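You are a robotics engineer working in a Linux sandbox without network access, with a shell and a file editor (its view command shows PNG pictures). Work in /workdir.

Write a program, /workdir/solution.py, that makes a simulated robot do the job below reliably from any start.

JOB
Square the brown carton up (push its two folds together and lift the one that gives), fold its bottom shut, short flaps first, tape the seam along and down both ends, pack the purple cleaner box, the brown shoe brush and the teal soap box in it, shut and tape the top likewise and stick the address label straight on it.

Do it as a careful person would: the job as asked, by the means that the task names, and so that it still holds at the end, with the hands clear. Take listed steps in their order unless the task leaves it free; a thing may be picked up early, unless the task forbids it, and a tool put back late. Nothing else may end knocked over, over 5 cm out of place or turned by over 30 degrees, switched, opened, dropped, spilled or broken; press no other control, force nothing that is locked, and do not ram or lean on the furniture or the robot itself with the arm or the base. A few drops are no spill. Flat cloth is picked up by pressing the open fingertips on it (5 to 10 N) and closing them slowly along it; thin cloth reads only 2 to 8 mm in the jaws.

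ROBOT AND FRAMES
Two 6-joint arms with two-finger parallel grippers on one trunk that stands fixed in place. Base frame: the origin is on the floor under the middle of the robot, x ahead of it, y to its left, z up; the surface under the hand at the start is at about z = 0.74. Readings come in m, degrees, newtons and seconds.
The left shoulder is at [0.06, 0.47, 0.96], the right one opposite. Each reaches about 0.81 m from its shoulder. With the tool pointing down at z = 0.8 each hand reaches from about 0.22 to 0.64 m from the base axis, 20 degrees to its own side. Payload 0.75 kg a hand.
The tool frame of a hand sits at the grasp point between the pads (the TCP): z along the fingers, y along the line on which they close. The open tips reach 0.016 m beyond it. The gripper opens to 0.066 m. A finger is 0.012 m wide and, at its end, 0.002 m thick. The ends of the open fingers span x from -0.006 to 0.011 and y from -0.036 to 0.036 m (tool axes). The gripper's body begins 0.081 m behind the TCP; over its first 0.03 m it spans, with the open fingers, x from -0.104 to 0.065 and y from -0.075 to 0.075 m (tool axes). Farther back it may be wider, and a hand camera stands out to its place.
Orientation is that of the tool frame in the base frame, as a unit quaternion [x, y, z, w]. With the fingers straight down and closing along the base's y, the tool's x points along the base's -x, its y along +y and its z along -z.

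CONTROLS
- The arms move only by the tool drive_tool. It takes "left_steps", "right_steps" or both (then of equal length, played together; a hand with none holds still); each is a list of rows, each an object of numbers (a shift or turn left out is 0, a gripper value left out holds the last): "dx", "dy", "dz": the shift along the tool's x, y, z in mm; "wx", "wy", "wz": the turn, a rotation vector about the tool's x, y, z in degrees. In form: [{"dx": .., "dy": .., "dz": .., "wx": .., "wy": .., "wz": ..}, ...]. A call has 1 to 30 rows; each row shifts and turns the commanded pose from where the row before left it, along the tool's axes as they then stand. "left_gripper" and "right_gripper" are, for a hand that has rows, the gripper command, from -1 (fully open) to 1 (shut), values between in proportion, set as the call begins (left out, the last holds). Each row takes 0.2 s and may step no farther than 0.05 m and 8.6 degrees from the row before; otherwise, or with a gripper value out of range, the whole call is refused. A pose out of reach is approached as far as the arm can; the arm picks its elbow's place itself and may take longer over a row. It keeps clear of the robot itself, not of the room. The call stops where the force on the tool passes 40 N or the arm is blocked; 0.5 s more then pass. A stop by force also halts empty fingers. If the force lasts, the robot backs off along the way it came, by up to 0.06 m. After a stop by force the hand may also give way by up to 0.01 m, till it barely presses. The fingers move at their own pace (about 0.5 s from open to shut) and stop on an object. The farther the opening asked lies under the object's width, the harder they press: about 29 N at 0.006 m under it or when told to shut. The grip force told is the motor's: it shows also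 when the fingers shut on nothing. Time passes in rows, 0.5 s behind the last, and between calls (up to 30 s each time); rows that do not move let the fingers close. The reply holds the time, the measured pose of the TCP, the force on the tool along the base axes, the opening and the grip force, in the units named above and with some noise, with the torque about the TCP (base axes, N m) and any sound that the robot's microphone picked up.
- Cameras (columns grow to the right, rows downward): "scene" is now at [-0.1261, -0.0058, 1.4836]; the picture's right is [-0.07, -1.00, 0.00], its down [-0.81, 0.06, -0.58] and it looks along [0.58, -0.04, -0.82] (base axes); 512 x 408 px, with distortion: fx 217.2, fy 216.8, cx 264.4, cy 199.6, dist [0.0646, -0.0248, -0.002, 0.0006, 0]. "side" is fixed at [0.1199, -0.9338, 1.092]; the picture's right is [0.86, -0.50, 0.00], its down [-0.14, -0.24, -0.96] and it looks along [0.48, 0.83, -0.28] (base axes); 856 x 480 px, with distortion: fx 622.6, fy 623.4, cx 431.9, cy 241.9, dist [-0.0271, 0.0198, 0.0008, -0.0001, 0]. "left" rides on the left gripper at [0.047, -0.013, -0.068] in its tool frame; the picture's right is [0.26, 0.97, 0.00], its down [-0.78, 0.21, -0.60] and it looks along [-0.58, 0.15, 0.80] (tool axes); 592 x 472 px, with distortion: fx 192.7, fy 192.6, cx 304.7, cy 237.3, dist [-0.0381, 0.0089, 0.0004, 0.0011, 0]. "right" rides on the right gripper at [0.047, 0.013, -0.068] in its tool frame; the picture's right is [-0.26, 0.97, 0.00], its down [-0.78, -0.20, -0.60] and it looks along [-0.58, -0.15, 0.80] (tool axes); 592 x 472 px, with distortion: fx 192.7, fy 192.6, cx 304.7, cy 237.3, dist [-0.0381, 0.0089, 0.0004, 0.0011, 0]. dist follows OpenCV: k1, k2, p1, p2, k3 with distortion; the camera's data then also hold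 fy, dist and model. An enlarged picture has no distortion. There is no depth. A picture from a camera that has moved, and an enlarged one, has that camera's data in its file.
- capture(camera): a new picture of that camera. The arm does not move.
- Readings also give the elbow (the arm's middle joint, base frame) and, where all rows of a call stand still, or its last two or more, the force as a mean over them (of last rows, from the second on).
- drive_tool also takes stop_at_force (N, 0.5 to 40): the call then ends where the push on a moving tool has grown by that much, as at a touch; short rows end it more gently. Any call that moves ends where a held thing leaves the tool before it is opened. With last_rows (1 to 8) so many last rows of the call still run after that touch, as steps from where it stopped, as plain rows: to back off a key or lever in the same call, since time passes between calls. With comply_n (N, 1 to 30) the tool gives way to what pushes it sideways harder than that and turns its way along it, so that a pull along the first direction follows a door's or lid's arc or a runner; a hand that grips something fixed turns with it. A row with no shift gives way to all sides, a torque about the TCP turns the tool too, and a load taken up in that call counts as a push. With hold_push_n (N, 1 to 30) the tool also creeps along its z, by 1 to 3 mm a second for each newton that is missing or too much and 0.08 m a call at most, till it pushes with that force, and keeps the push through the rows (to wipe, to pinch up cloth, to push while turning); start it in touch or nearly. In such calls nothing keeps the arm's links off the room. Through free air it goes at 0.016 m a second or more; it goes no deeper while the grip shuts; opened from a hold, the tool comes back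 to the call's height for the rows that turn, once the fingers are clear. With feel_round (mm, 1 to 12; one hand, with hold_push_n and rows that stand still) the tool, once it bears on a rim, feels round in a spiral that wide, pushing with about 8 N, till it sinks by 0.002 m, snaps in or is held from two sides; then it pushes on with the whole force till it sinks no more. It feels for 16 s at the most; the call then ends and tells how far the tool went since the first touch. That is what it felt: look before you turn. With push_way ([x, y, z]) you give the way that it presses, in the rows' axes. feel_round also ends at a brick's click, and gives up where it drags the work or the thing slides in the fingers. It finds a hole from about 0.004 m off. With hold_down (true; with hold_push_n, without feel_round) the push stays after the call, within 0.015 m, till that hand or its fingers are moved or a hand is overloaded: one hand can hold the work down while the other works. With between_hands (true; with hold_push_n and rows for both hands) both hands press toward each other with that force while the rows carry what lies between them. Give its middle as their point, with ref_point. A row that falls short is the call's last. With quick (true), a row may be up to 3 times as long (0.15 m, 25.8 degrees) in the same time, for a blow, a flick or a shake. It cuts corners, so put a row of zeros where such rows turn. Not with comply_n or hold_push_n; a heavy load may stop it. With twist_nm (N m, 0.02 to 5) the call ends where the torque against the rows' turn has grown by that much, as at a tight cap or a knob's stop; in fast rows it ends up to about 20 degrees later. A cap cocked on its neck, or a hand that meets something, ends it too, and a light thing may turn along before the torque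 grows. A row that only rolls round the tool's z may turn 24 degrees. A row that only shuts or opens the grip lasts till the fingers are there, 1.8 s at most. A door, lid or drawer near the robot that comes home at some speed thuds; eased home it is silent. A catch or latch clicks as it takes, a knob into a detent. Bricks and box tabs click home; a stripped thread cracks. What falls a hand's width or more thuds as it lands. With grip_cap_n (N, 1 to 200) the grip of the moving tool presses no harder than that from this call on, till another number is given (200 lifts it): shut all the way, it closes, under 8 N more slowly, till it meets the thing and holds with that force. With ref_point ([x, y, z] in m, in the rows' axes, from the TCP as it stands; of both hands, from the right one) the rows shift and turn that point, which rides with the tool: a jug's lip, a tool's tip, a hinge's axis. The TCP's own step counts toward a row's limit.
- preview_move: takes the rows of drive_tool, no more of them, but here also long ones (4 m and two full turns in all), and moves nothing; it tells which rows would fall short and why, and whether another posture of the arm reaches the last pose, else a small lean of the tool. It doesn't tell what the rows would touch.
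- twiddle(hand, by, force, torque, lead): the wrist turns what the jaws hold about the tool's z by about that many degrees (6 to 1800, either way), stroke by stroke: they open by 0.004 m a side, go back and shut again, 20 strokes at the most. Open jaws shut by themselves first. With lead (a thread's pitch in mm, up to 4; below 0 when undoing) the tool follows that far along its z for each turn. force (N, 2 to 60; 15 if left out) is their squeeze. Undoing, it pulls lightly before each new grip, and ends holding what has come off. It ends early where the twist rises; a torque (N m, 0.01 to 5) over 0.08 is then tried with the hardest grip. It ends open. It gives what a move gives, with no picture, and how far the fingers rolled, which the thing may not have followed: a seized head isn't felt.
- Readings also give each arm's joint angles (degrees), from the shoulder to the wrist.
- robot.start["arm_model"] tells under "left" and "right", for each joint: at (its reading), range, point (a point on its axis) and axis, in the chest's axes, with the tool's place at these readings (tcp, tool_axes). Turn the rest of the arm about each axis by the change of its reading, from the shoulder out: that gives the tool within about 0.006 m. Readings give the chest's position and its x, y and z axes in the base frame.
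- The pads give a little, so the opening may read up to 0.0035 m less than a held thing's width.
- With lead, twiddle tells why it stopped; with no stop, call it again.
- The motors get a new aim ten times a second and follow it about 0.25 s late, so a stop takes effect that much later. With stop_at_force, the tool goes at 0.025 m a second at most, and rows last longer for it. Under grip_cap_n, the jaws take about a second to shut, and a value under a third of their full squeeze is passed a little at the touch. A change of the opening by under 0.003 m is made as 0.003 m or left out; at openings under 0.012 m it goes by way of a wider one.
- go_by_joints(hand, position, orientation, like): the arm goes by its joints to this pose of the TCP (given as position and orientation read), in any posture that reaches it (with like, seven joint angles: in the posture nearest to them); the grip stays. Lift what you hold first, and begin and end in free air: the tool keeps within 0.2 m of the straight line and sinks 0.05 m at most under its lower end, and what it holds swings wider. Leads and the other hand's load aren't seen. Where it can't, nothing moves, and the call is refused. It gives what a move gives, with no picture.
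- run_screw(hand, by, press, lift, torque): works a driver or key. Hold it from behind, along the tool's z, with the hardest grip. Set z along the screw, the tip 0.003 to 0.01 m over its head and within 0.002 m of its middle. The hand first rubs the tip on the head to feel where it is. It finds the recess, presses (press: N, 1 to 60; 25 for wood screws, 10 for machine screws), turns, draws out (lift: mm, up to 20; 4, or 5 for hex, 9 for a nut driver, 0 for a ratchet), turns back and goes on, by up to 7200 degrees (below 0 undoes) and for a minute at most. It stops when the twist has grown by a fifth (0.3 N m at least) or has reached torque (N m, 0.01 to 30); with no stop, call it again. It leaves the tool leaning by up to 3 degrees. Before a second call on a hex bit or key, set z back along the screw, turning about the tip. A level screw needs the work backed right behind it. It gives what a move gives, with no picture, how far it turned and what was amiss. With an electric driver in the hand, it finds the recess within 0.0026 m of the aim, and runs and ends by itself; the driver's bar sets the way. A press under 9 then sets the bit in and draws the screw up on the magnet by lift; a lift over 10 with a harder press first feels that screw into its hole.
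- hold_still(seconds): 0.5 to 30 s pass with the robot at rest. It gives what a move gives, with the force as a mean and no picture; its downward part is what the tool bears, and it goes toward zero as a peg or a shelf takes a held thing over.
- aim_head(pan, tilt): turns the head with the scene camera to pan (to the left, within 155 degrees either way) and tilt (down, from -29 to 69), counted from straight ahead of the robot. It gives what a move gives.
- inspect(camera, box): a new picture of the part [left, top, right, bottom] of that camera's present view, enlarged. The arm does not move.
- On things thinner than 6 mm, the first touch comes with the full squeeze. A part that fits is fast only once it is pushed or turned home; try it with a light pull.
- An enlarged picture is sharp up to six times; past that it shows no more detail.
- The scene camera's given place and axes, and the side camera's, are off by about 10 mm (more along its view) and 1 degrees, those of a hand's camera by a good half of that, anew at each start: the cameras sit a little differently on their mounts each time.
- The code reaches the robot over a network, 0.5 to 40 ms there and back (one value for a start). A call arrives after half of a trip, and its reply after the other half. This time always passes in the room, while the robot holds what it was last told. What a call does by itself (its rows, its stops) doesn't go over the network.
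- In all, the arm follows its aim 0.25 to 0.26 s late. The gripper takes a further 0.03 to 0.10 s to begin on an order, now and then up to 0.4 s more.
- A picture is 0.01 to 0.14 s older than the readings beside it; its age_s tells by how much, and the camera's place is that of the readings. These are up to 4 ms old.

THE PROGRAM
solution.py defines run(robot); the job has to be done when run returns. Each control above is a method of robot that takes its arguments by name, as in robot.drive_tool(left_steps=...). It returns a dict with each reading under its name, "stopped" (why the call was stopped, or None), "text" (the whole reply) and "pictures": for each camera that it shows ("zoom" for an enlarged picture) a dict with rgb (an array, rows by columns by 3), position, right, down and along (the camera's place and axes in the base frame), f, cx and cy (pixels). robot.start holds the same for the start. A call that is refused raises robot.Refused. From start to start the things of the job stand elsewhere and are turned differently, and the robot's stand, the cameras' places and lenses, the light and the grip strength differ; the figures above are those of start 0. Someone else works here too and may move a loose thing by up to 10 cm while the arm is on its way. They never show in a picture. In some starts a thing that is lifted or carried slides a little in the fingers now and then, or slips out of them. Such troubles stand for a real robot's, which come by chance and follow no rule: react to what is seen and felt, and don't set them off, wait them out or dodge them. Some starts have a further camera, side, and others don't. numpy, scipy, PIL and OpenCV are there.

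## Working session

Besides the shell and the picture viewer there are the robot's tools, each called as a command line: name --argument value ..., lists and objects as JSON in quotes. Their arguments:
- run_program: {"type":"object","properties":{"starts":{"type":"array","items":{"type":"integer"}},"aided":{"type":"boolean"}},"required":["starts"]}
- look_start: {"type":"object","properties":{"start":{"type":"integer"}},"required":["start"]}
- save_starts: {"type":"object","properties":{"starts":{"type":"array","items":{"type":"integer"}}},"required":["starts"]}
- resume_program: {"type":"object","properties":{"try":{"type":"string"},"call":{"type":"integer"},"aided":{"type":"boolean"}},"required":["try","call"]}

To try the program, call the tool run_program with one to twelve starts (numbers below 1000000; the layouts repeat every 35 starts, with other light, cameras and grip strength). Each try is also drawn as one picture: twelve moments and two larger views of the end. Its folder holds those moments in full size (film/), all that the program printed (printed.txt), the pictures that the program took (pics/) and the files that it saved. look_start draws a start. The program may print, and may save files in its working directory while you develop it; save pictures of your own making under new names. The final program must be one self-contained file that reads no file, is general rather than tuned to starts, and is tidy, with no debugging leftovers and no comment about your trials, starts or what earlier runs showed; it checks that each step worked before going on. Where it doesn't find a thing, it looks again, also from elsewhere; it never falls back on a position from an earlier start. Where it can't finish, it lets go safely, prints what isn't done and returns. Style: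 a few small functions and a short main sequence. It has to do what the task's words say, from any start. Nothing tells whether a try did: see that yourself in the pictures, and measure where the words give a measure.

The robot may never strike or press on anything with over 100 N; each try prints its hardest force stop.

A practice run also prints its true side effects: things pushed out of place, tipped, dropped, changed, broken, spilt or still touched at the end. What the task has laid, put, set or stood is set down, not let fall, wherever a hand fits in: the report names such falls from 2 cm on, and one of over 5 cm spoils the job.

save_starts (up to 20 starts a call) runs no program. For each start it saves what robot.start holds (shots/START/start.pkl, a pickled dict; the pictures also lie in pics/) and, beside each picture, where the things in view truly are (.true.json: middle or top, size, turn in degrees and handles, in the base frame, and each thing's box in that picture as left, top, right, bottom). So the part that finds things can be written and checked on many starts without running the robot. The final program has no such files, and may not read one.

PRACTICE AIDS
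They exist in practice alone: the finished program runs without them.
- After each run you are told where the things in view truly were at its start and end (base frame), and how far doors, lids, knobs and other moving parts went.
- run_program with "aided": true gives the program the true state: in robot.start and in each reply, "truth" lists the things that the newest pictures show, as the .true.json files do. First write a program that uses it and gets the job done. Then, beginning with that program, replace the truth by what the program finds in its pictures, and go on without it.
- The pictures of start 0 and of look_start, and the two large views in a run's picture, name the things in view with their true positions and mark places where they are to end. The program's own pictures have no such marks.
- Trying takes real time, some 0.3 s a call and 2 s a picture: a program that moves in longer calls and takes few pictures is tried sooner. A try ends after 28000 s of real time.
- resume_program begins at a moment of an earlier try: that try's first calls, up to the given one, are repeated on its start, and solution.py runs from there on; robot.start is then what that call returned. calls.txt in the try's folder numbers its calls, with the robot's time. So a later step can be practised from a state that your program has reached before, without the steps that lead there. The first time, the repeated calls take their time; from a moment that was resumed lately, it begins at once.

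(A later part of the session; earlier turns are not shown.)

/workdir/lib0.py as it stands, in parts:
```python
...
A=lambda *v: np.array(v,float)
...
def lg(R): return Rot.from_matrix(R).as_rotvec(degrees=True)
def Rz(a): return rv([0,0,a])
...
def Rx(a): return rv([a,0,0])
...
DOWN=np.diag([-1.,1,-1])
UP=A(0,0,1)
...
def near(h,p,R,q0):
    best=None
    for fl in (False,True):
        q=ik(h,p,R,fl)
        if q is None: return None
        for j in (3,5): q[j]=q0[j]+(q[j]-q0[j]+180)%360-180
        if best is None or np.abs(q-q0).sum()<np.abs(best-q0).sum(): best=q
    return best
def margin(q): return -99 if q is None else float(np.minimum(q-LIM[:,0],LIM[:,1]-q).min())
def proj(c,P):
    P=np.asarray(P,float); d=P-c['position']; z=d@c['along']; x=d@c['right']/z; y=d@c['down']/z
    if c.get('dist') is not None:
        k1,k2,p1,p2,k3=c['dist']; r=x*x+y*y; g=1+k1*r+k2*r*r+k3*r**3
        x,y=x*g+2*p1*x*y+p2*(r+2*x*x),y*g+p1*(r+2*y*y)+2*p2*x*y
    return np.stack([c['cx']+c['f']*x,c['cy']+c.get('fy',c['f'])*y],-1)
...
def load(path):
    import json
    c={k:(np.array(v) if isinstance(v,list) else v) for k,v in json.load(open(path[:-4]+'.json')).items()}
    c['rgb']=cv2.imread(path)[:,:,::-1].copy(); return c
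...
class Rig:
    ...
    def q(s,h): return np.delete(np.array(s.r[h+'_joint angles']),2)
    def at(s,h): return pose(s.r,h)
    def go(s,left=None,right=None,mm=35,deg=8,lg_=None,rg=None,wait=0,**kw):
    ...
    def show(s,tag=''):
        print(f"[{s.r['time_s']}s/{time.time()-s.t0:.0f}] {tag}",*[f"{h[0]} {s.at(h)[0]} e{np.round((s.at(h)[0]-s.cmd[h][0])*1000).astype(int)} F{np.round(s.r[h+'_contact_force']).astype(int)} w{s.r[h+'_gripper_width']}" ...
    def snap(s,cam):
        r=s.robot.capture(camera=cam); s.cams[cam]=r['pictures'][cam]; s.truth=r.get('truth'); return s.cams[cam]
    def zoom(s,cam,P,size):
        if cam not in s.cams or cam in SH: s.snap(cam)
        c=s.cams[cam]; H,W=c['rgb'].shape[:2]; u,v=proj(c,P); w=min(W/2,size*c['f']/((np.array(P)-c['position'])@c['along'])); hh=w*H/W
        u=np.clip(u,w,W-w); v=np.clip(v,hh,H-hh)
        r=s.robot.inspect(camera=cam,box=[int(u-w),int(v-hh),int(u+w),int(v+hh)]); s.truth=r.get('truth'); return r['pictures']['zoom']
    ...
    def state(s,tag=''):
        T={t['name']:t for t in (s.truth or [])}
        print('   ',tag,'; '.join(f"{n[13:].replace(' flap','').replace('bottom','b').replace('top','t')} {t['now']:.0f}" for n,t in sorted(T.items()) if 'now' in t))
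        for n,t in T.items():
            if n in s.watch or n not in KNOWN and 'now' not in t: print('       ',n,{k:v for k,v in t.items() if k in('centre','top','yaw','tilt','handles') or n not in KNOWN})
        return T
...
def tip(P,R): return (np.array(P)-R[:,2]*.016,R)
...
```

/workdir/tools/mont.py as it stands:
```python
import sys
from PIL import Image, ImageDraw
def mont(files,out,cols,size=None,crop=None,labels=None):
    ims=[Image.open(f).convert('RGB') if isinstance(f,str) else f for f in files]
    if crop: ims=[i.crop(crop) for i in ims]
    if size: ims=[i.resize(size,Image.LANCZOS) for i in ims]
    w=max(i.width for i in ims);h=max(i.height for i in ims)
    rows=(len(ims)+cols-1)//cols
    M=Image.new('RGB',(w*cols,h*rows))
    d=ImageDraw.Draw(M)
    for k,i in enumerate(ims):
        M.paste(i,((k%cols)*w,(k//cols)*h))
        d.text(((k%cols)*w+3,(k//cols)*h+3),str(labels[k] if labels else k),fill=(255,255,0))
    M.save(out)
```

```bash
cd /workdir && ls && cat lib0.py
```

```text
__pycache__
exp_gun.py
lib0.py
pics
runs
shots
solution.py
start0
tools
view
import numpy as np, math, time, cv2
from scipy.spatial.transform import Rotation as Rot
np.set_printoptions(precision=3,suppress=True,linewidth=200)
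A=lambda *v: np.array(v,float)
def rv(v): return Rot.from_rotvec(np.radians(v)).as_matrix()
def lg(R): return Rot.from_matrix(R).as_rotvec(degrees=True)
def Rz(a): return rv([0,0,a])
def Ry(a): return rv([0,a,0])
def Rx(a): return rv([a,0,0])
def unit(v): v=np.array(v,float); return v/np.linalg.norm(v)
DOWN=np.diag([-1.,1,-1])
UP=A(0,0,1)
def frame(z,y=None,x=None):
    z=unit(z)
    if y is not None: x=unit(np.cross(y,z))
    else: x=unit(x-np.dot(x,z)*z)
    return np.column_stack([x,np.cross(z,x),z])
def pose(r,h): return np.array(r[h+'_position']), Rot.from_quat(r[h+'_orientation']).as_matrix()
SH={'left':A(.06,.47,.96),'right':A(.06,-.47,.96)}
L1,L2,L3,OFF=.3059,.3,.2,11.31
LIM=np.array([[-175,175],[-104,70],[2,178],[-175,175],[-105,126],[-175,175]])
def fk(h,q):
    s=1 if h=='right' else -1
    R1=Rz(s*q[0]); e=SH[h]+R1@Ry(q[1]+OFF)@A(0,0,L1)
    R3=R1@Ry(q[1]+q[2]); w=e+R3@A(0,0,L2)
    R=R3@Rz(s*q[3])@Ry(q[4])@Rz(s*q[5])
    return w+R[:,2]*L3,R,e,w
def ik(h,p,R,flip=False):
    s=1 if h=='right' else -1
    d=p-R[:,2]*L3-SH[h]; D=np.linalg.norm(d)
    if D>L1+L2-1e-4: return None
    a=math.degrees(math.atan2(d[1],d[0])); el=math.degrees(math.atan2(math.hypot(d[0],d[1]),d[2]))
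    b=math.degrees(math.acos((L1*L1+D*D-L2*L2)/(2*L1*D))); c=180-math.degrees(math.acos((L1*L1+L2*L2-D*D)/(2*L1*L2)))
    q2=el-b-OFF; q3=c+OFF
    M=(Rz(a)@Ry(q2+q3)).T@R
    q5=math.degrees(math.acos(np.clip(M[2,2],-1,1))); q4=math.degrees(math.atan2(M[1,2],M[0,2])); q6=math.degrees(math.atan2(M[2,1],-M[2,0]))
    if flip: q5=-q5; q4+=180; q6+=180
    wr=lambda x:(x+180)%360-180
    return A(s*a,q2,q3,s*wr(q4),q5,s*wr(q6))
def near(h,p,R,q0):
    best=None
    for fl in (False,True):
        q=ik(h,p,R,fl)
        if q is None: return None
        for j in (3,5): q[j]=q0[j]+(q[j]-q0[j]+180)%360-180
        if best is None or np.abs(q-q0).sum()<np.abs(best-q0).sum(): best=q
    return best
def margin(q): return -99 if q is None else float(np.minimum(q-LIM[:,0],LIM[:,1]-q).min())
def proj(c,P):
    P=np.asarray(P,float); d=P-c['position']; z=d@c['along']; x=d@c['right']/z; y=d@c['down']/z
    if c.get('dist') is not None:
        k1,k2,p1,p2,k3=c['dist']; r=x*x+y*y; g=1+k1*r+k2*r*r+k3*r**3
        x,y=x*g+2*p1*x*y+p2*(r+2*x*x),y*g+p1*(r+2*y*y)+2*p2*x*y
    return np.stack([c['cx']+c['f']*x,c['cy']+c.get('fy',c['f'])*y],-1)
def rays(c,uv):
    uv=np.asarray(uv,float).reshape(-1,2)
    K=np.array([[c['f'],0,c['cx']],[0,c.get('fy',c['f']),c['cy']],[0,0,1]])
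    n=cv2.undistortPoints(uv[:,None],K,np.array(c['dist'],float) if c.get('dist') is not None else None)[:,0]
    return n[:,:1]*c['right']+n[:,1:]*c['down']+np.array(c['along'])
def onz(c,uv,z):
    d=rays(c,uv); return c['position']+d*((z-c['position'][2])/d[:,2:])
def load(path):
    import json
    c={k:(np.array(v) if isinstance(v,list) else v) for k,v in json.load(open(path[:-4]+'.json')).items()}
    c['rgb']=cv2.imread(path)[:,:,::-1].copy(); return c
class Halt(Exception): pass
class Rig:
    strict=True; watch=['brown carton']
    def __init__(s,robot,cmd=None):
        s.robot=robot; s.r=robot.start; s.cmd={}; s.cams=dict(robot.start.get('pictures',{})); s.t0=time.time()
        if 'left_position' not in s.r: s.r=robot.hold_still(seconds=.5)
        for h in SH: s.cmd[h]=pose(s.r,h)
        if cmd: s.cmd.update(cmd)
    def q(s,h): return np.delete(np.array(s.r[h+'_joint angles']),2)
    def at(s,h): return pose(s.r,h)
    def go(s,left=None,right=None,mm=35,deg=8,lg_=None,rg=None,wait=0,**kw):
        W={h:(w if isinstance(w,list) else [w]) for h,w in (('left',left),('right',right)) if w is not None}
        for h,g in (('left',lg_),('right',rg)):
            if g is not None and h not in W: W[h]=[s.cmd[h]]
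        N=max(len(w) for w in W.values()); rows={h:[] for h in W}; after={h:[] for h in W}; cur=dict(s.cmd)
        for k in range(N):
            n=1; D={}
            for h,w in W.items():
                p2,R2=w[min(k,len(w)-1)]; p,R=cur[h]; R2=R if R2 is None else R2
                D[h]=(np.array(p2)-p,lg(R.T@R2)); n=max(n,math.ceil(np.linalg.norm(D[h][0])*1000/mm-1e-6),math.ceil(np.linalg.norm(D[h][1])/deg-1e-6))
            for i in range(n):
                for h,(d,w) in D.items():
                    p,R=cur[h]; rows[h].append(dict(zip(('dx','dy','dz','wx','wy','wz'),map(float,[*(R.T@d*1000/n),*(w/n)]))))
                    cur[h]=(p+d/n,R@rv(w/n)); after[h].append(cur[h])
        for h in W:
            q=s.q(h)
            for k,(p,R) in enumerate(after[h]):
                q=near(h,p,R,q)
                if margin(q)<1: raise Halt(f'IK {h} row {k}/{len(after[h])} {q} {p}')
        for h in W: rows[h]+=[{}]*wait; after[h]+=[cur[h]]*wait
        n=len(next(iter(rows.values())))
        for i in range(0,n,30):
            a={h+'_steps':v[i:i+30] for h,v in rows.items()}
            if lg_ is not None: a['left_gripper']=lg_
            if rg is not None: a['right_gripper']=rg
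            s.r=s.robot.drive_tool(**a,**kw)
            for h in W: s.cmd[h]=after[h][min(i+30,n)-1]
            extra=[l for l in s.r['text'].split('\n') if not l.startswith(('time_s','left_','right_','chest','head','left joints','right joints','stops so far','stopped in'))]
            if extra: print('   !',extra)
            if 'out of reach' in s.r['text']: raise Halt('reach')
            if s.r['stopped']:
                print('   STOP',s.r['stopped'])
                for h in W: s.cmd[h]=s.at(h)
                if 'stop_at_force' not in kw and s.strict: raise Halt(s.r['stopped'])
                return False
        return True
    def jump(s,h,p,R,like=None):
        kw={} if like is None else {'like':[float(x) for x in (*like[:2],0,*like[2:])]}
        s.r=s.robot.go_by_joints(hand=h,position=[float(x) for x in p],orientation=[float(x) for x in Rot.from_matrix(R).as_quat()],**kw); s.cmd[h]=(np.array(p),R)
    def settle(s,h,p,R,n=2,tol=.0015):
        for i in range(n):
            pm,Rm=s.at(h)
            if np.linalg.norm(pm-p)<tol: break
            s.go(**{h:(s.cmd[h][0]+p-pm,R@Rm.T@s.cmd[h][1])})
    def show(s,tag=''):
        print(f"[{s.r['time_s']}s/{time.time()-s.t0:.0f}] {tag}",*[f"{h[0]} {s.at(h)[0]} e{np.round((s.at(h)[0]-s.cmd[h][0])*1000).astype(int)} F{np.round(s.r[h+'_contact_force']).astype(int)} w{s.r[h+'_gripper_width']}" for h in SH])
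    def snap(s,cam):
        r=s.robot.capture(camera=cam); s.cams[cam]=r['pictures'][cam]; s.truth=r.get('truth'); return s.cams[cam]
    def zoom(s,cam,P,size):
        if cam not in s.cams or cam in SH: s.snap(cam)
        c=s.cams[cam]; H,W=c['rgb'].shape[:2]; u,v=proj(c,P); w=min(W/2,size*c['f']/((np.array(P)-c['position'])@c['along'])); hh=w*H/W
        u=np.clip(u,w,W-w); v=np.clip(v,hh,H-hh)
        r=s.robot.inspect(camera=cam,box=[int(u-w),int(v-hh),int(u+w),int(v+hh)]); s.truth=r.get('truth'); return r['pictures']['zoom']
    def head(s,pan,tilt): s.r=s.robot.aim_head(pan=pan,tilt=tilt); s.cams.pop('scene',None)
    def state(s,tag=''):
        T={t['name']:t for t in (s.truth or [])}
        print('   ',tag,'; '.join(f"{n[13:].replace(' flap','').replace('bottom','b').replace('top','t')} {t['now']:.0f}" for n,t in sorted(T.items()) if 'now' in t))
        for n,t in T.items():
            if n in s.watch or n not in KNOWN and 'now' not in t: print('       ',n,{k:v for k,v in t.items() if k in('centre','top','yaw','tilt','handles') or n not in KNOWN})
        return T
KNOWN=['brown carton','brown carton inside','red tape gun','purple cleaner box','brown shoe brush','teal soap box','address label','label feeder','folded teal t-shirt']

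def tip(P,R): return (np.array(P)-R[:,2]*.016,R)
def guard(f):
    def run(robot):
        try: f(robot)
        except Halt as e: print('HALT',e)
    return run
```

```bash
cd /workdir && cat exp_gun.py && cat solution.py && cat tools/v.py && python3 tools/v.py 14 zoom; ls tries 2>/dev/null
```

```text
from lib0 import *
ROLLER=A(.1415,-.0505,0); GRIP=A(-.05,-.0176,-.004)
def upright(gam,heading=90):
    z=Rz(heading)@A(1,0,0); t=Rz(90)@z
    a=-(UP*math.cos(math.radians(gam))+t*math.sin(math.radians(gam))); c=-z
    return np.column_stack([a,np.cross(c,a),c])
def hand(P,G,RG=DOWN,grip=GRIP): return (P+G@(grip-ROLLER),G@RG)
def gunstate(g,tag):
    T={t['name']:t for t in g.truth}
    p,R=g.at('right')
    if 'red tape gun' in T:
        t=T['red tape gun']; c=A(*t['centre']); h=A(*t['handles'][0])
        print('   gun',tag,'centre in tool',np.round(R.T@(c-p)*1000),'handle in tool',np.round(R.T@(h-p)*1000),t['centre'],t['yaw'],t['tilt'],t['size'])
    for n,t in T.items():
        if 'tape' in n and n!='red tape gun': print(t)
def look(g,t,cam='side'):
    g.show(t); g.snap('right'); gunstate(g,t)
def inhand(g):
    t={t['name']:t for t in g.truth}['red tape gun']; p,R=g.at('right')
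    c=R.T@(A(*t['centre'])-p); d=unit(c-R.T@(A(*t['handles'][0])-p))
    cc=unit(np.cross(d,A(0,1,0))); Gt=np.column_stack([d,np.cross(cc,d),cc])@Rz(-math.degrees(math.atan2(.0176,.093)))
    return c+Gt@ROLLER,Gt
def holdat(P,G,ih): R=G@ih[1].T; return (P-R@ih[0],R)
def report(g,tag):
    ih=inhand(g); p,R=g.at('right'); G=R@ih[1]
    print('   ',tag,'roller',p+R@ih[0],'a',G[:,0],'c',G[:,2],'| in tool',ih[0],'beta %.1f skew %.1f'%(math.degrees(math.atan2(ih[1][2,0],-ih[1][0,0])),math.degrees(math.asin(ih[1][1,0]))))
    for t in g.truth:
        if 'tape' in t['name'] and t['name']!='red tape gun': print(t)
    return ih
import sys
sys.path.insert(0,'/workdir')
from exp_gun import *
@guard
def run(robot):
    g=Rig(robot); g.watch=[]
    g.snap('scene'); ih=report(g,'start')
    def look(t,P):
        g.show(t); g.zoom('scene',P+A(0,.02,.03),.15); report(g,t)
    def to(x,z,gam,tag,**k):
        P=A(.47,x,z); p,R=holdat(P,upright(gam,180),ih); g.go(right=(p,R),**k)
        if tag: look(tag,P)
    to(-.08,.81,45,None)
    to(-.08,.735,45,'press',mm=8)
    to(-.12,.735,45,'drag',mm=8)
    to(-.17,.735,45,'drag',mm=8)
    to(-.21,.735,65,'drag',mm=8,deg=3)
    to(-.22,.81,65,'lift',mm=8)
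"""v.py RUN [kind] [idx list] [cols] [scale] -> view/m1.png"""
import sys,glob; sys.path.insert(0,'/workdir/tools')
from mont import mont
from PIL import Image
run=sorted(glob.glob(f'/workdir/runs/{int(sys.argv[1]):03d}_*'))[0] if sys.argv[1].isdigit() else sys.argv[1]
kind=sys.argv[2] if len(sys.argv)>2 else 'zoom'
f=sorted(glob.glob(f'{run}/film/*.png')) if kind=='film' else sorted(glob.glob(f'{run}/pics/*{kind}.png')) if not kind.startswith('/') else sorted(glob.glob(f'{run}{kind}'))
idx=eval(sys.argv[3]) if len(sys.argv)>3 and sys.argv[3]!='-' else range(len(f))
f=[f[i] for i in idx]
cols=int(sys.argv[4]) if len(sys.argv)>4 else 3
sc=float(sys.argv[5]) if len(sys.argv)>5 else .7
ims=[Image.open(x).convert('RGB') for x in f]; ims=[i.resize((int(i.width*sc),int(i.height*sc)),Image.LANCZOS) for i in ims]
mont(ims,'/workdir/view/m1.png',cols,labels=[x.split('/')[-1][:-4] for x in f]); print(len(f),run)
6 /workdir/runs/014_start5
```

View /workdir/view/m1.png

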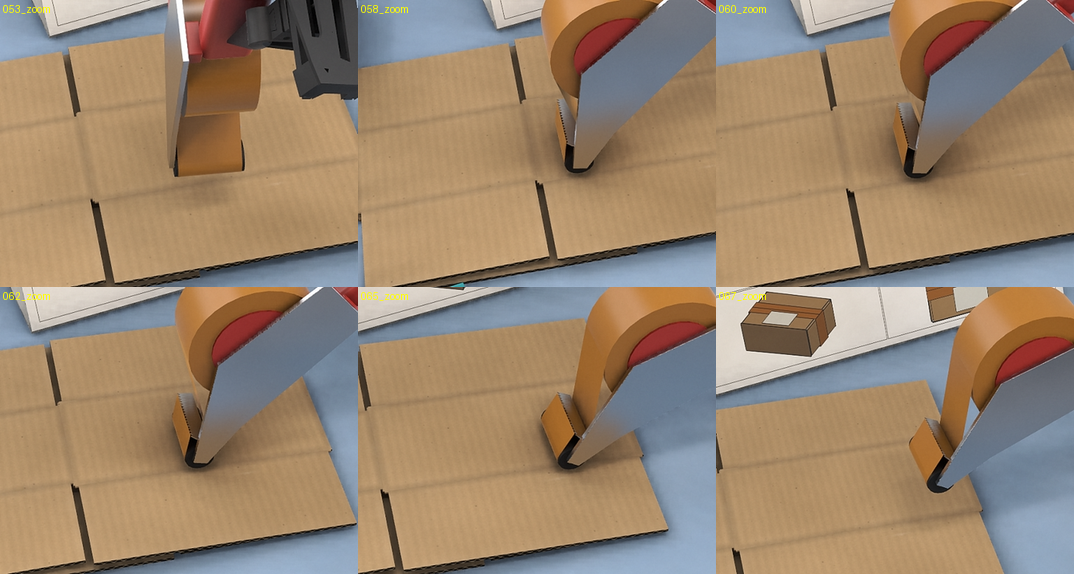

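View /workdir/start0/pics/000_scene.png

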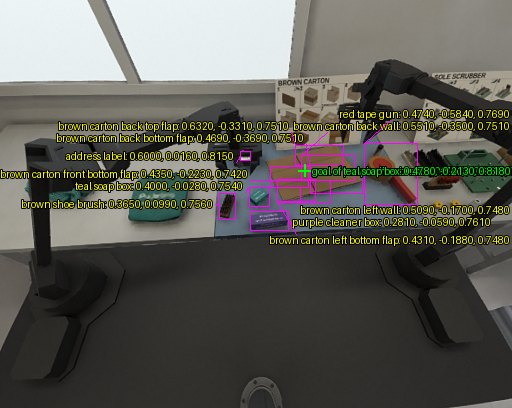

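View /workdir/start0/pics/000_side.png

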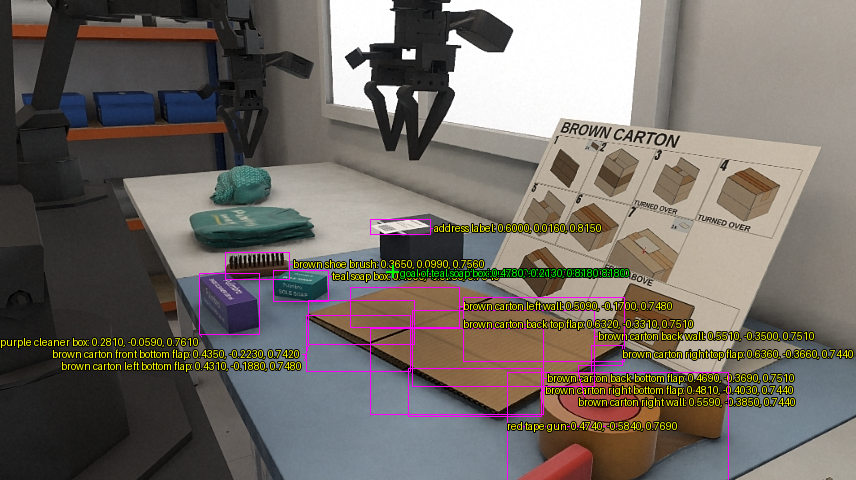

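```bash
cd /workdir && python3 -c "
import json
t=json.load(open('shots/5/pics/000_scene.true.json'))
print(type(t)); 
for x in (t if isinstance(t,list) else t.get('things',t)): print(x)
" | cut -c1-330; cat tools/summ.py | head -30
```

```text
<class 'dict'>
{'name': 'brown carton', 'centre': [0.474, -0.001, 0.742], 'size': [0.22, 0.091, 0.004], 'yaw': -88.0, 'tilt': 0, 'foot_top_z': [0.74, 0.743]}
{'name': 'purple cleaner box', 'centre': [0.288, 0.168, 0.761], 'size': [0.135, 0.042, 0.042], 'yaw': -93.0, 'tilt': 0, 'foot_top_z': [0.74, 0.782], 'box': [210, 249, 250, 269]}
{'name': 'brown carton inside', 'top': [0.434, -0.002, 0.818], 'size': [0.208, 0.138], 'yaw': -88.0}
{'name': 'brown shoe brush', 'centre': [0.436, 0.203, 0.756], 'size': [0.104, 0.04, 0.033], 'yaw': -80.0, 'tilt': 0, 'foot_top_z': [0.74, 0.773], 'box': [216, 221, 241, 233]}
{'name': 'teal soap box', 'centre': [0.297, 0.042, 0.754], 'size': [0.07, 0.045, 0.028], 'yaw': -168.0, 'tilt': 0, 'foot_top_z': [0.74, 0.768], 'box': [258, 249, 273, 271]}
{'name': 'address label', 'centre': [0.595, 0.175, 0.815], 'size': [0.06, 0.09, 0.0], 'yaw': -94.0, 'tilt': 0, 'foot_top_z': [0.814, 0.816], 'box': [231, 183, 249, 198]}
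{'name': 'brown carton front bottom flap', 'centre': [0.39, -0.003, 0.742], 'handles': [[0.359, 0.031, 0.742]], 'moves': 'turns', 'axis': [-0.03, 1.0, 0.0], 'pivot': [0.428, -0.002, 0.742], 'now': 0.0, 'shut_open': [90.0, 0.0], 'box': [250, 233, 306, 250]}
{'name': 'brown carton back bottom flap', 'centre': [0.394, -0.153, 0.751], 'handles': [[0.365, -0.19, 0.751]], 'moves': 'turns', 'axis': [0.03, -1.0, 0.0], 'pivot': [0.432, -0.152, 0.751], 'now': 0.0, 'shut_open': [90.0, 0.0], 'box': [289, 232, 346, 251]}
{'name': 'brown carton left bottom flap', 'centre': [0.393, 0.032, 0.748], 'handles': [[0.364, 0.007, 0.749]], 'moves': 'turns', 'axis': [0.03, -1.0, 0.03], 'pivot': [0.431, 0.033, 0.748], 'now': 0.0, 'shut_open': [90.0, 0.0], 'box': [250, 231, 288, 248]}
{'name': 'brown carton left wall', 'centre': [0.473, 0.034, 0.748], 'moves': 'turns', 'axis': [-1.0, -0.03, 0.0], 'pivot': [0.475, -0.041, 0.749], 'now': 2.0, 'shut_open': [90.0, 0.0], 'box': [251, 215, 288, 231]}
{'name': 'brown carton back wall', 'centre': [0.478, -0.151, 0.751], 'moves': 'turns', 'axis': [-1.0, -0.03, 0.0], 'pivot': [0.48, -0.261, 0.749], 'now': 178.0, 'shut_open': [90.0, 0.0], 'box': [287, 215, 344, 235]}
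{'name': 'label feeder', 'centre': [0.633, 0.172, 0.777], 'size': [0.12, 0.118, 0.075], 'yaw': -94.0, 'tilt': 0, 'foot_top_z': [0.74, 0.815], 'box': [227, 177, 257, 205]}
{'name': 'brown carton left top flap', 'centre': [0.553, 0.036, 0.748], 'handles': [[0.582, 0.037, 0.748]], 'moves': 'turns', 'axis': [-0.03, 1.0, -0.03], 'pivot': [0.514, 0.035, 0.748], 'now': 0.0, 'shut_open': [90.0, 0.0], 'box': [254, 203, 286, 216]}
{'name': 'brown carton front top flap', 'centre': [0.557, 0.001, 0.742], 'handles': [[0.587, 0.002, 0.742]], 'moves': 'turns', 'axis': [0.03, -1.0, 0.0], 'pivot': [0.519, 0.0, 0.742], 'now': 0.0, 'shut_open': [90.0, 0.0]}
{'name': 'brown carton back top flap', 'centre': [0.561, -0.149, 0.751], 'handles': [[0.591, -0.148, 0.751]], 'moves': 'turns', 'axis': [-0.03, 1.0, 0.0], 'pivot': [0.523, -0.15, 0.751], 'now': 0.0, 'shut_open': [90.0, 0.0], 'box': [291, 202, 338, 217]}
{'name': 'folded teal t-shirt', 'centre': [0.428, 0.513, 0.771], 'size': [0.215, 0.244, 0.021], 'yaw': -89.0, 'tilt': 0, 'foot_top_z': [0.759, 0.783], 'box': [116, 202, 184, 249]}
import pickle,json,glob,os
import numpy as np
for s in range(35):
    st=pickle.load(open(f'shots/{s}/start.pkl','rb'))
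    T={}
    for f in glob.glob(f'shots/{s}/pics/*.true.json'):
        for t in json.load(open(f))['things']: T[t['name']]=t
    print(s, list(st['pictures'].keys()), st['left_position'], st['right_position'], st['chest position'], st['head pan, tilt'], st['arm_model']['left']['point'][1], st['arm_model']['right']['point'][1])
    for n,t in T.items():
        if 'moves' in t: continue
        print('    ',n,t.get('centre',t.get('top')),t.get('size'),t.get('yaw'),t.get('tilt'),t.get('handles',''))
```

```bash
cd /workdir && cat > tools/layouts.py <<'E'
import json,glob,sys,math,numpy as np,cv2
def things(s):
    T={}
    for f in glob.glob(f'/workdir/shots/{s}/pics/*.true.json'):
        for t in json.load(open(f))['things']: T[t['name']]=t
    return T
def rect(c,yaw,a0,a1,b0,b1):
    a=np.array([math.cos(math.radians(yaw)),math.sin(math.radians(yaw))]); b=np.array([-a[1],a[0]])
    return np.array([c[:2]+a*x+b*y for x,y in((a0,b0),(a1,b0),(a1,b1),(a0,b1))])
if __name__=='__main__':
    S=240; W,H=int(1.1*S),int(.62*S); out=np.full((H*7,W*5,3),255,np.uint8)
    for s in range(35):
        im=np.full((H,W,3),255,np.uint8); T=things(s)
        px=lambda P:np.int32(np.stack([(.35-P[...,1])*S,(.8-P[...,0])*S],-1))
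        for y in(-.47,0): cv2.line(im,px(np.array([.18,y])),px(np.array([.8,y])),(225,225,225))
        for x in(.3,.5): cv2.line(im,px(np.array([x,.35])),px(np.array([x,-.75])),(225,225,225))
        col={'purple cleaner box':(160,40,140),'brown shoe brush':(20,50,100),'teal soap box':(150,150,0),'label feeder':(60,60,60),'address label':(220,220,220)}
        for n,t in T.items():
            if 'moves' in t or 'centre' not in t: continue
            c=np.array(t['centre']); a,b=t['size'][0]/2,t['size'][1]/2
            if n=='brown carton': cv2.fillPoly(im,[px(rect(c,t['yaw'],-.11,.26,-.121,.121))],(120,170,215))
            elif n=='red tape gun':
                for r in((-.1535,-.025,-.029,-.006),(-.02,.087,-.044,.0625),(.08,.1535,-.0625,-.02)): cv2.fillPoly(im,[px(rect(c,t['yaw'],*r))],(40,40,220))
            elif n in col: cv2.fillPoly(im,[px(rect(c,t['yaw'],-a,a,-b,b))],col[n])
            else: cv2.polylines(im,[px(rect(c,t['yaw'],-a,a,-b,b))],True,(0,150,0))
        cv2.putText(im,str(s),(2,14),0,.5,(0,0,0)); cv2.rectangle(im,(0,0),(W-1,H-1),(0,0,0))
        out[s//5*H:s//5*H+H,s%5*W:s%5*W+W]=im
    cv2.imwrite('/workdir/view/m1.png',out)
E
python3 tools/layouts.py
```

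```text
(no output)
```

View /workdir/view/m1.png

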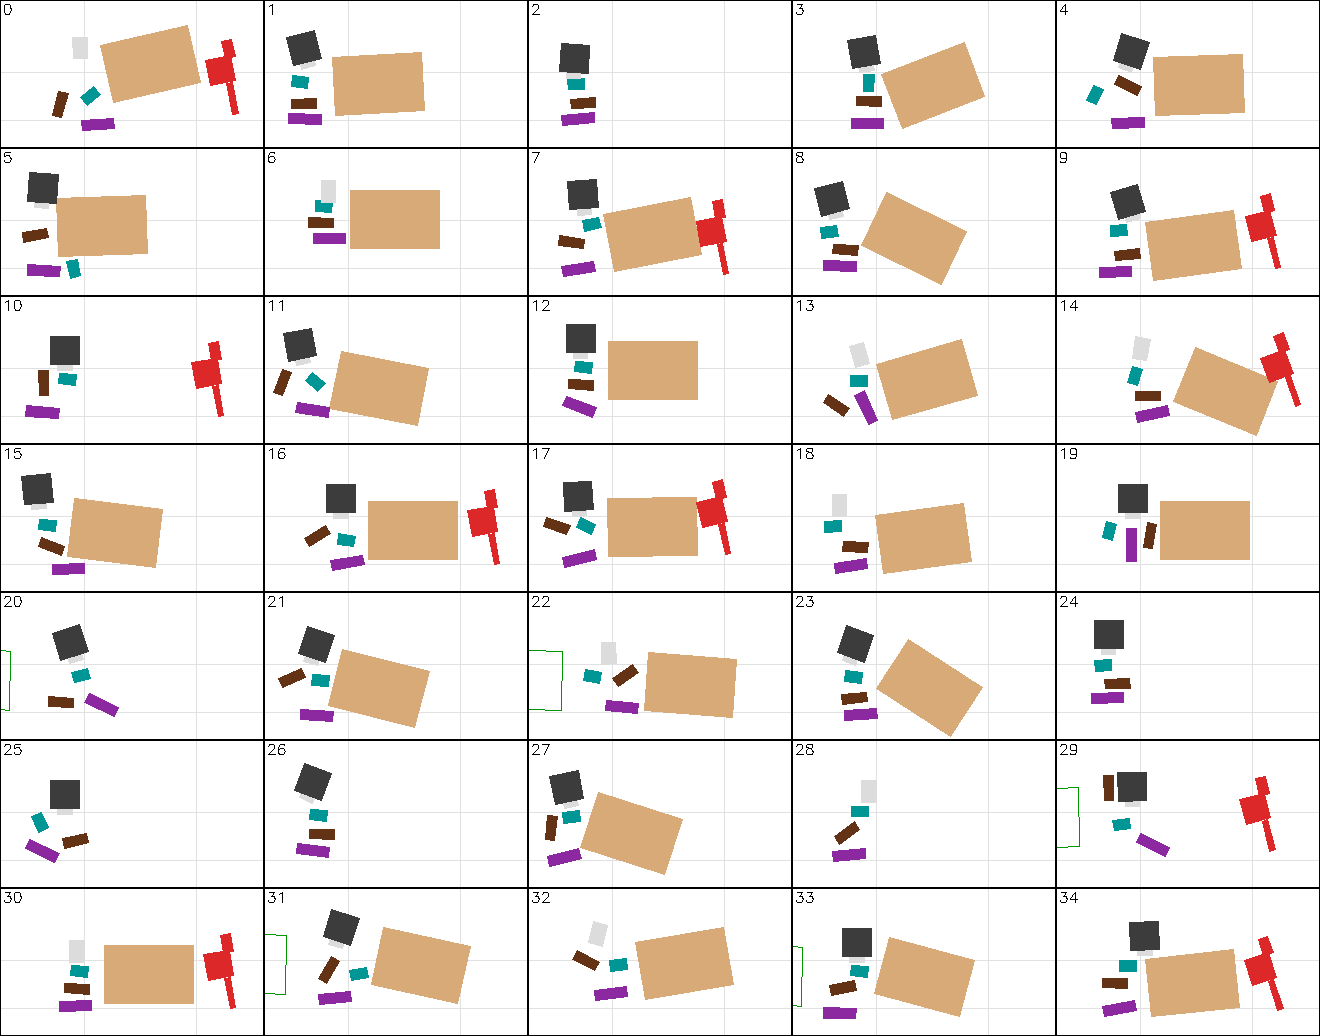

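```bash
cd /workdir && cat > tools/topv.py <<'E'
import sys; sys.path.insert(0,'/workdir')
from lib0 import *
def top(c,z=.74,x0=.15,x1=.8,y0=-.75,y1=.75,S=290):
    X,Y=np.meshgrid(np.arange(x1,x0,-1/S),np.arange(y1,y0,-1/S),indexing='ij')
    uv=proj(c,np.stack([X,Y,X*0+z],-1)).astype(np.float32)
    im=cv2.remap(c['rgb'],uv[...,0],uv[...,1],cv2.INTER_CUBIC)
    return im
if __name__=='__main__':
    L=eval(sys.argv[1]); ims=[]
    for s in L:
        im=top(load(f'/workdir/shots/{s}/pics/000_scene.png'))
        for y in(0,.2,.4): cv2.line(im,(int((.75-y)*290),0),(int((.75-y)*290),im.shape[0]),(255,255,0) if y==0 else (255,0,0),1)
        cv2.putText(im,str(s),(2,14),0,.5,(255,255,0)); ims.append(im)
    rows=[np.hstack(ims[i:i+3]) for i in range(0,len(ims),3)]
    cv2.imwrite('/workdir/view/m1.png',np.vstack(rows)[:,:,::-1])
E
python3 tools/topv.py "[0,1,3,6,14,19,20,22,29,31,32,33,16,23,13]"
```

```text
(no output)
```

View /workdir/view/m1.png

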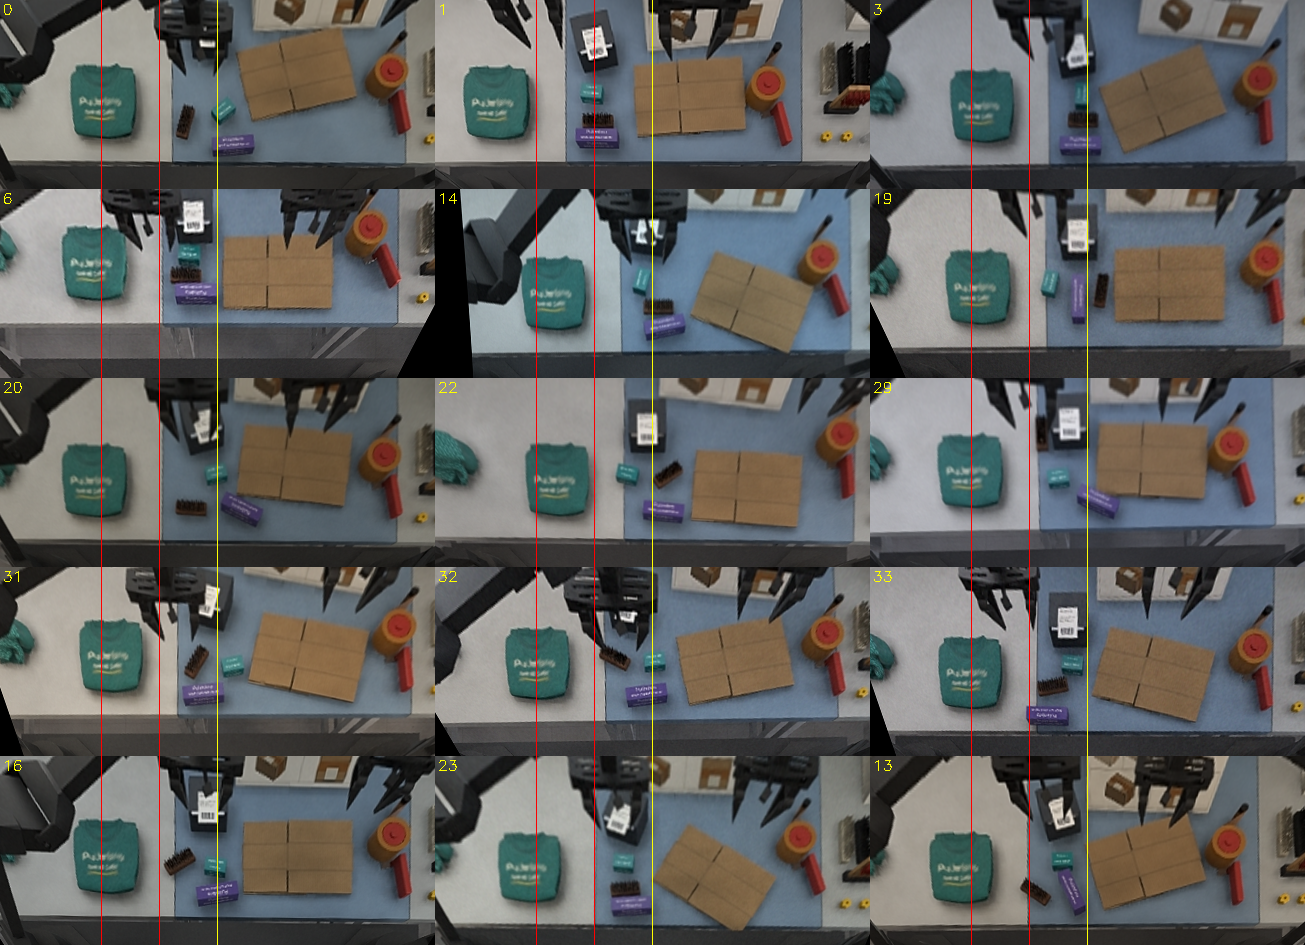

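```bash
cd /workdir
cat > exp1.py <<'E'
from lib0 import *
Z=.74
def truth(g,cam='scene'):
    g.snap(cam); return {t['name']:t for t in g.truth}
def down(yaw_jaw): return Rz(yaw_jaw-90)@DOWN
def best(g,h,p,Rs):
    q0=g.q(h); return max(Rs,key=lambda R:(margin(near(h,p,R,q0))>3,-np.linalg.norm(lg(g.cmd[h][1].T@R))))
def gap(w): return float(np.clip(1-2*w/.066,-1,1))
def reach(g,n=2,**W):
    for i in range(n):
        m={h:g.at(h) for h in W}
        if all(np.linalg.norm(m[h][0]-W[h][0])<.002 for h in W): break
        g.go(**{h:(g.cmd[h][0]+W[h][0]-m[h][0],W[h][1]@m[h][1].T@g.cmd[h][1]) for h in W})
def park(g,t,xy,yaw):
    c=A(*t['centre']); p=A(c[0],c[1],.764); R=best(g,'left',p,[down(t['yaw']+90),down(t['yaw']-90)])
    g.go(left=[(p+UP*.09,R),(p+UP*.05,R)],lg_=gap(t['size'][1]+.018)); reach(g,left=(p+UP*.05,R))
    g.go(left=(g.cmd['left'][0]-UP*.05,None),mm=20); reach(g,left=(p,R)); g.show('at')
    g.go(lg_=1,wait=3); g.show('grip')
    R2=best(g,'left',A(*xy,.764),[Rz(yaw-t['yaw'])@R,Rz(yaw+180-t['yaw'])@R])
    g.go(left=[(p+UP*.09,R),(A(*xy,.85),R2),(A(*xy,.78),R2)]); reach(g,left=(A(*xy,.764),R2)); g.show('put')
    g.go(lg_=gap(t['size'][1]+.018),wait=2); g.go(left=(A(*xy,.86),R2))
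def carton(T):
    t=T['brown carton']; return A(*t['centre']),t['yaw']
E
cat > solution.py <<'E'
import sys
sys.path.insert(0,'/workdir')
from exp1 import *
@guard
def run(robot):
    g=Rig(robot); T=truth(g)
    park(g,T['purple cleaner box'],(.305,.355),0)
    park(g,T['brown shoe brush'],(.45,.35),0)
    park(g,T['teal soap box'],(.56,.35),0)
    g.go(left=(A(.33,.25,.92),DOWN),right=(A(.40,-.2,.92),DOWN))
    T=truth(g); g.state()
    for n in('purple cleaner box','brown shoe brush','teal soap box'): print(T[n]['centre'],T[n]['yaw'])
    c,yaw=carton(T); u=Rz(yaw)@A(1,0,0)
    R=Rx(15)@DOWN
    p=c+u*.12; p[2]=.752
    g.go(right=[tip(p+UP*.05,R),tip(p-UP*.025,R)],mm=20,rg=-1); g.show('press')
    g.go(right=tip(p-UP*.025+A(-.12,0,0),R),mm=15); g.show('drag')
    g.go(right=tip(p+UP*.1+A(-.12,0,0),R)); T=truth(g); g.state()
    g.zoom('scene',A(.4,0,.75),.4)
E
```

```text
(no output)
```

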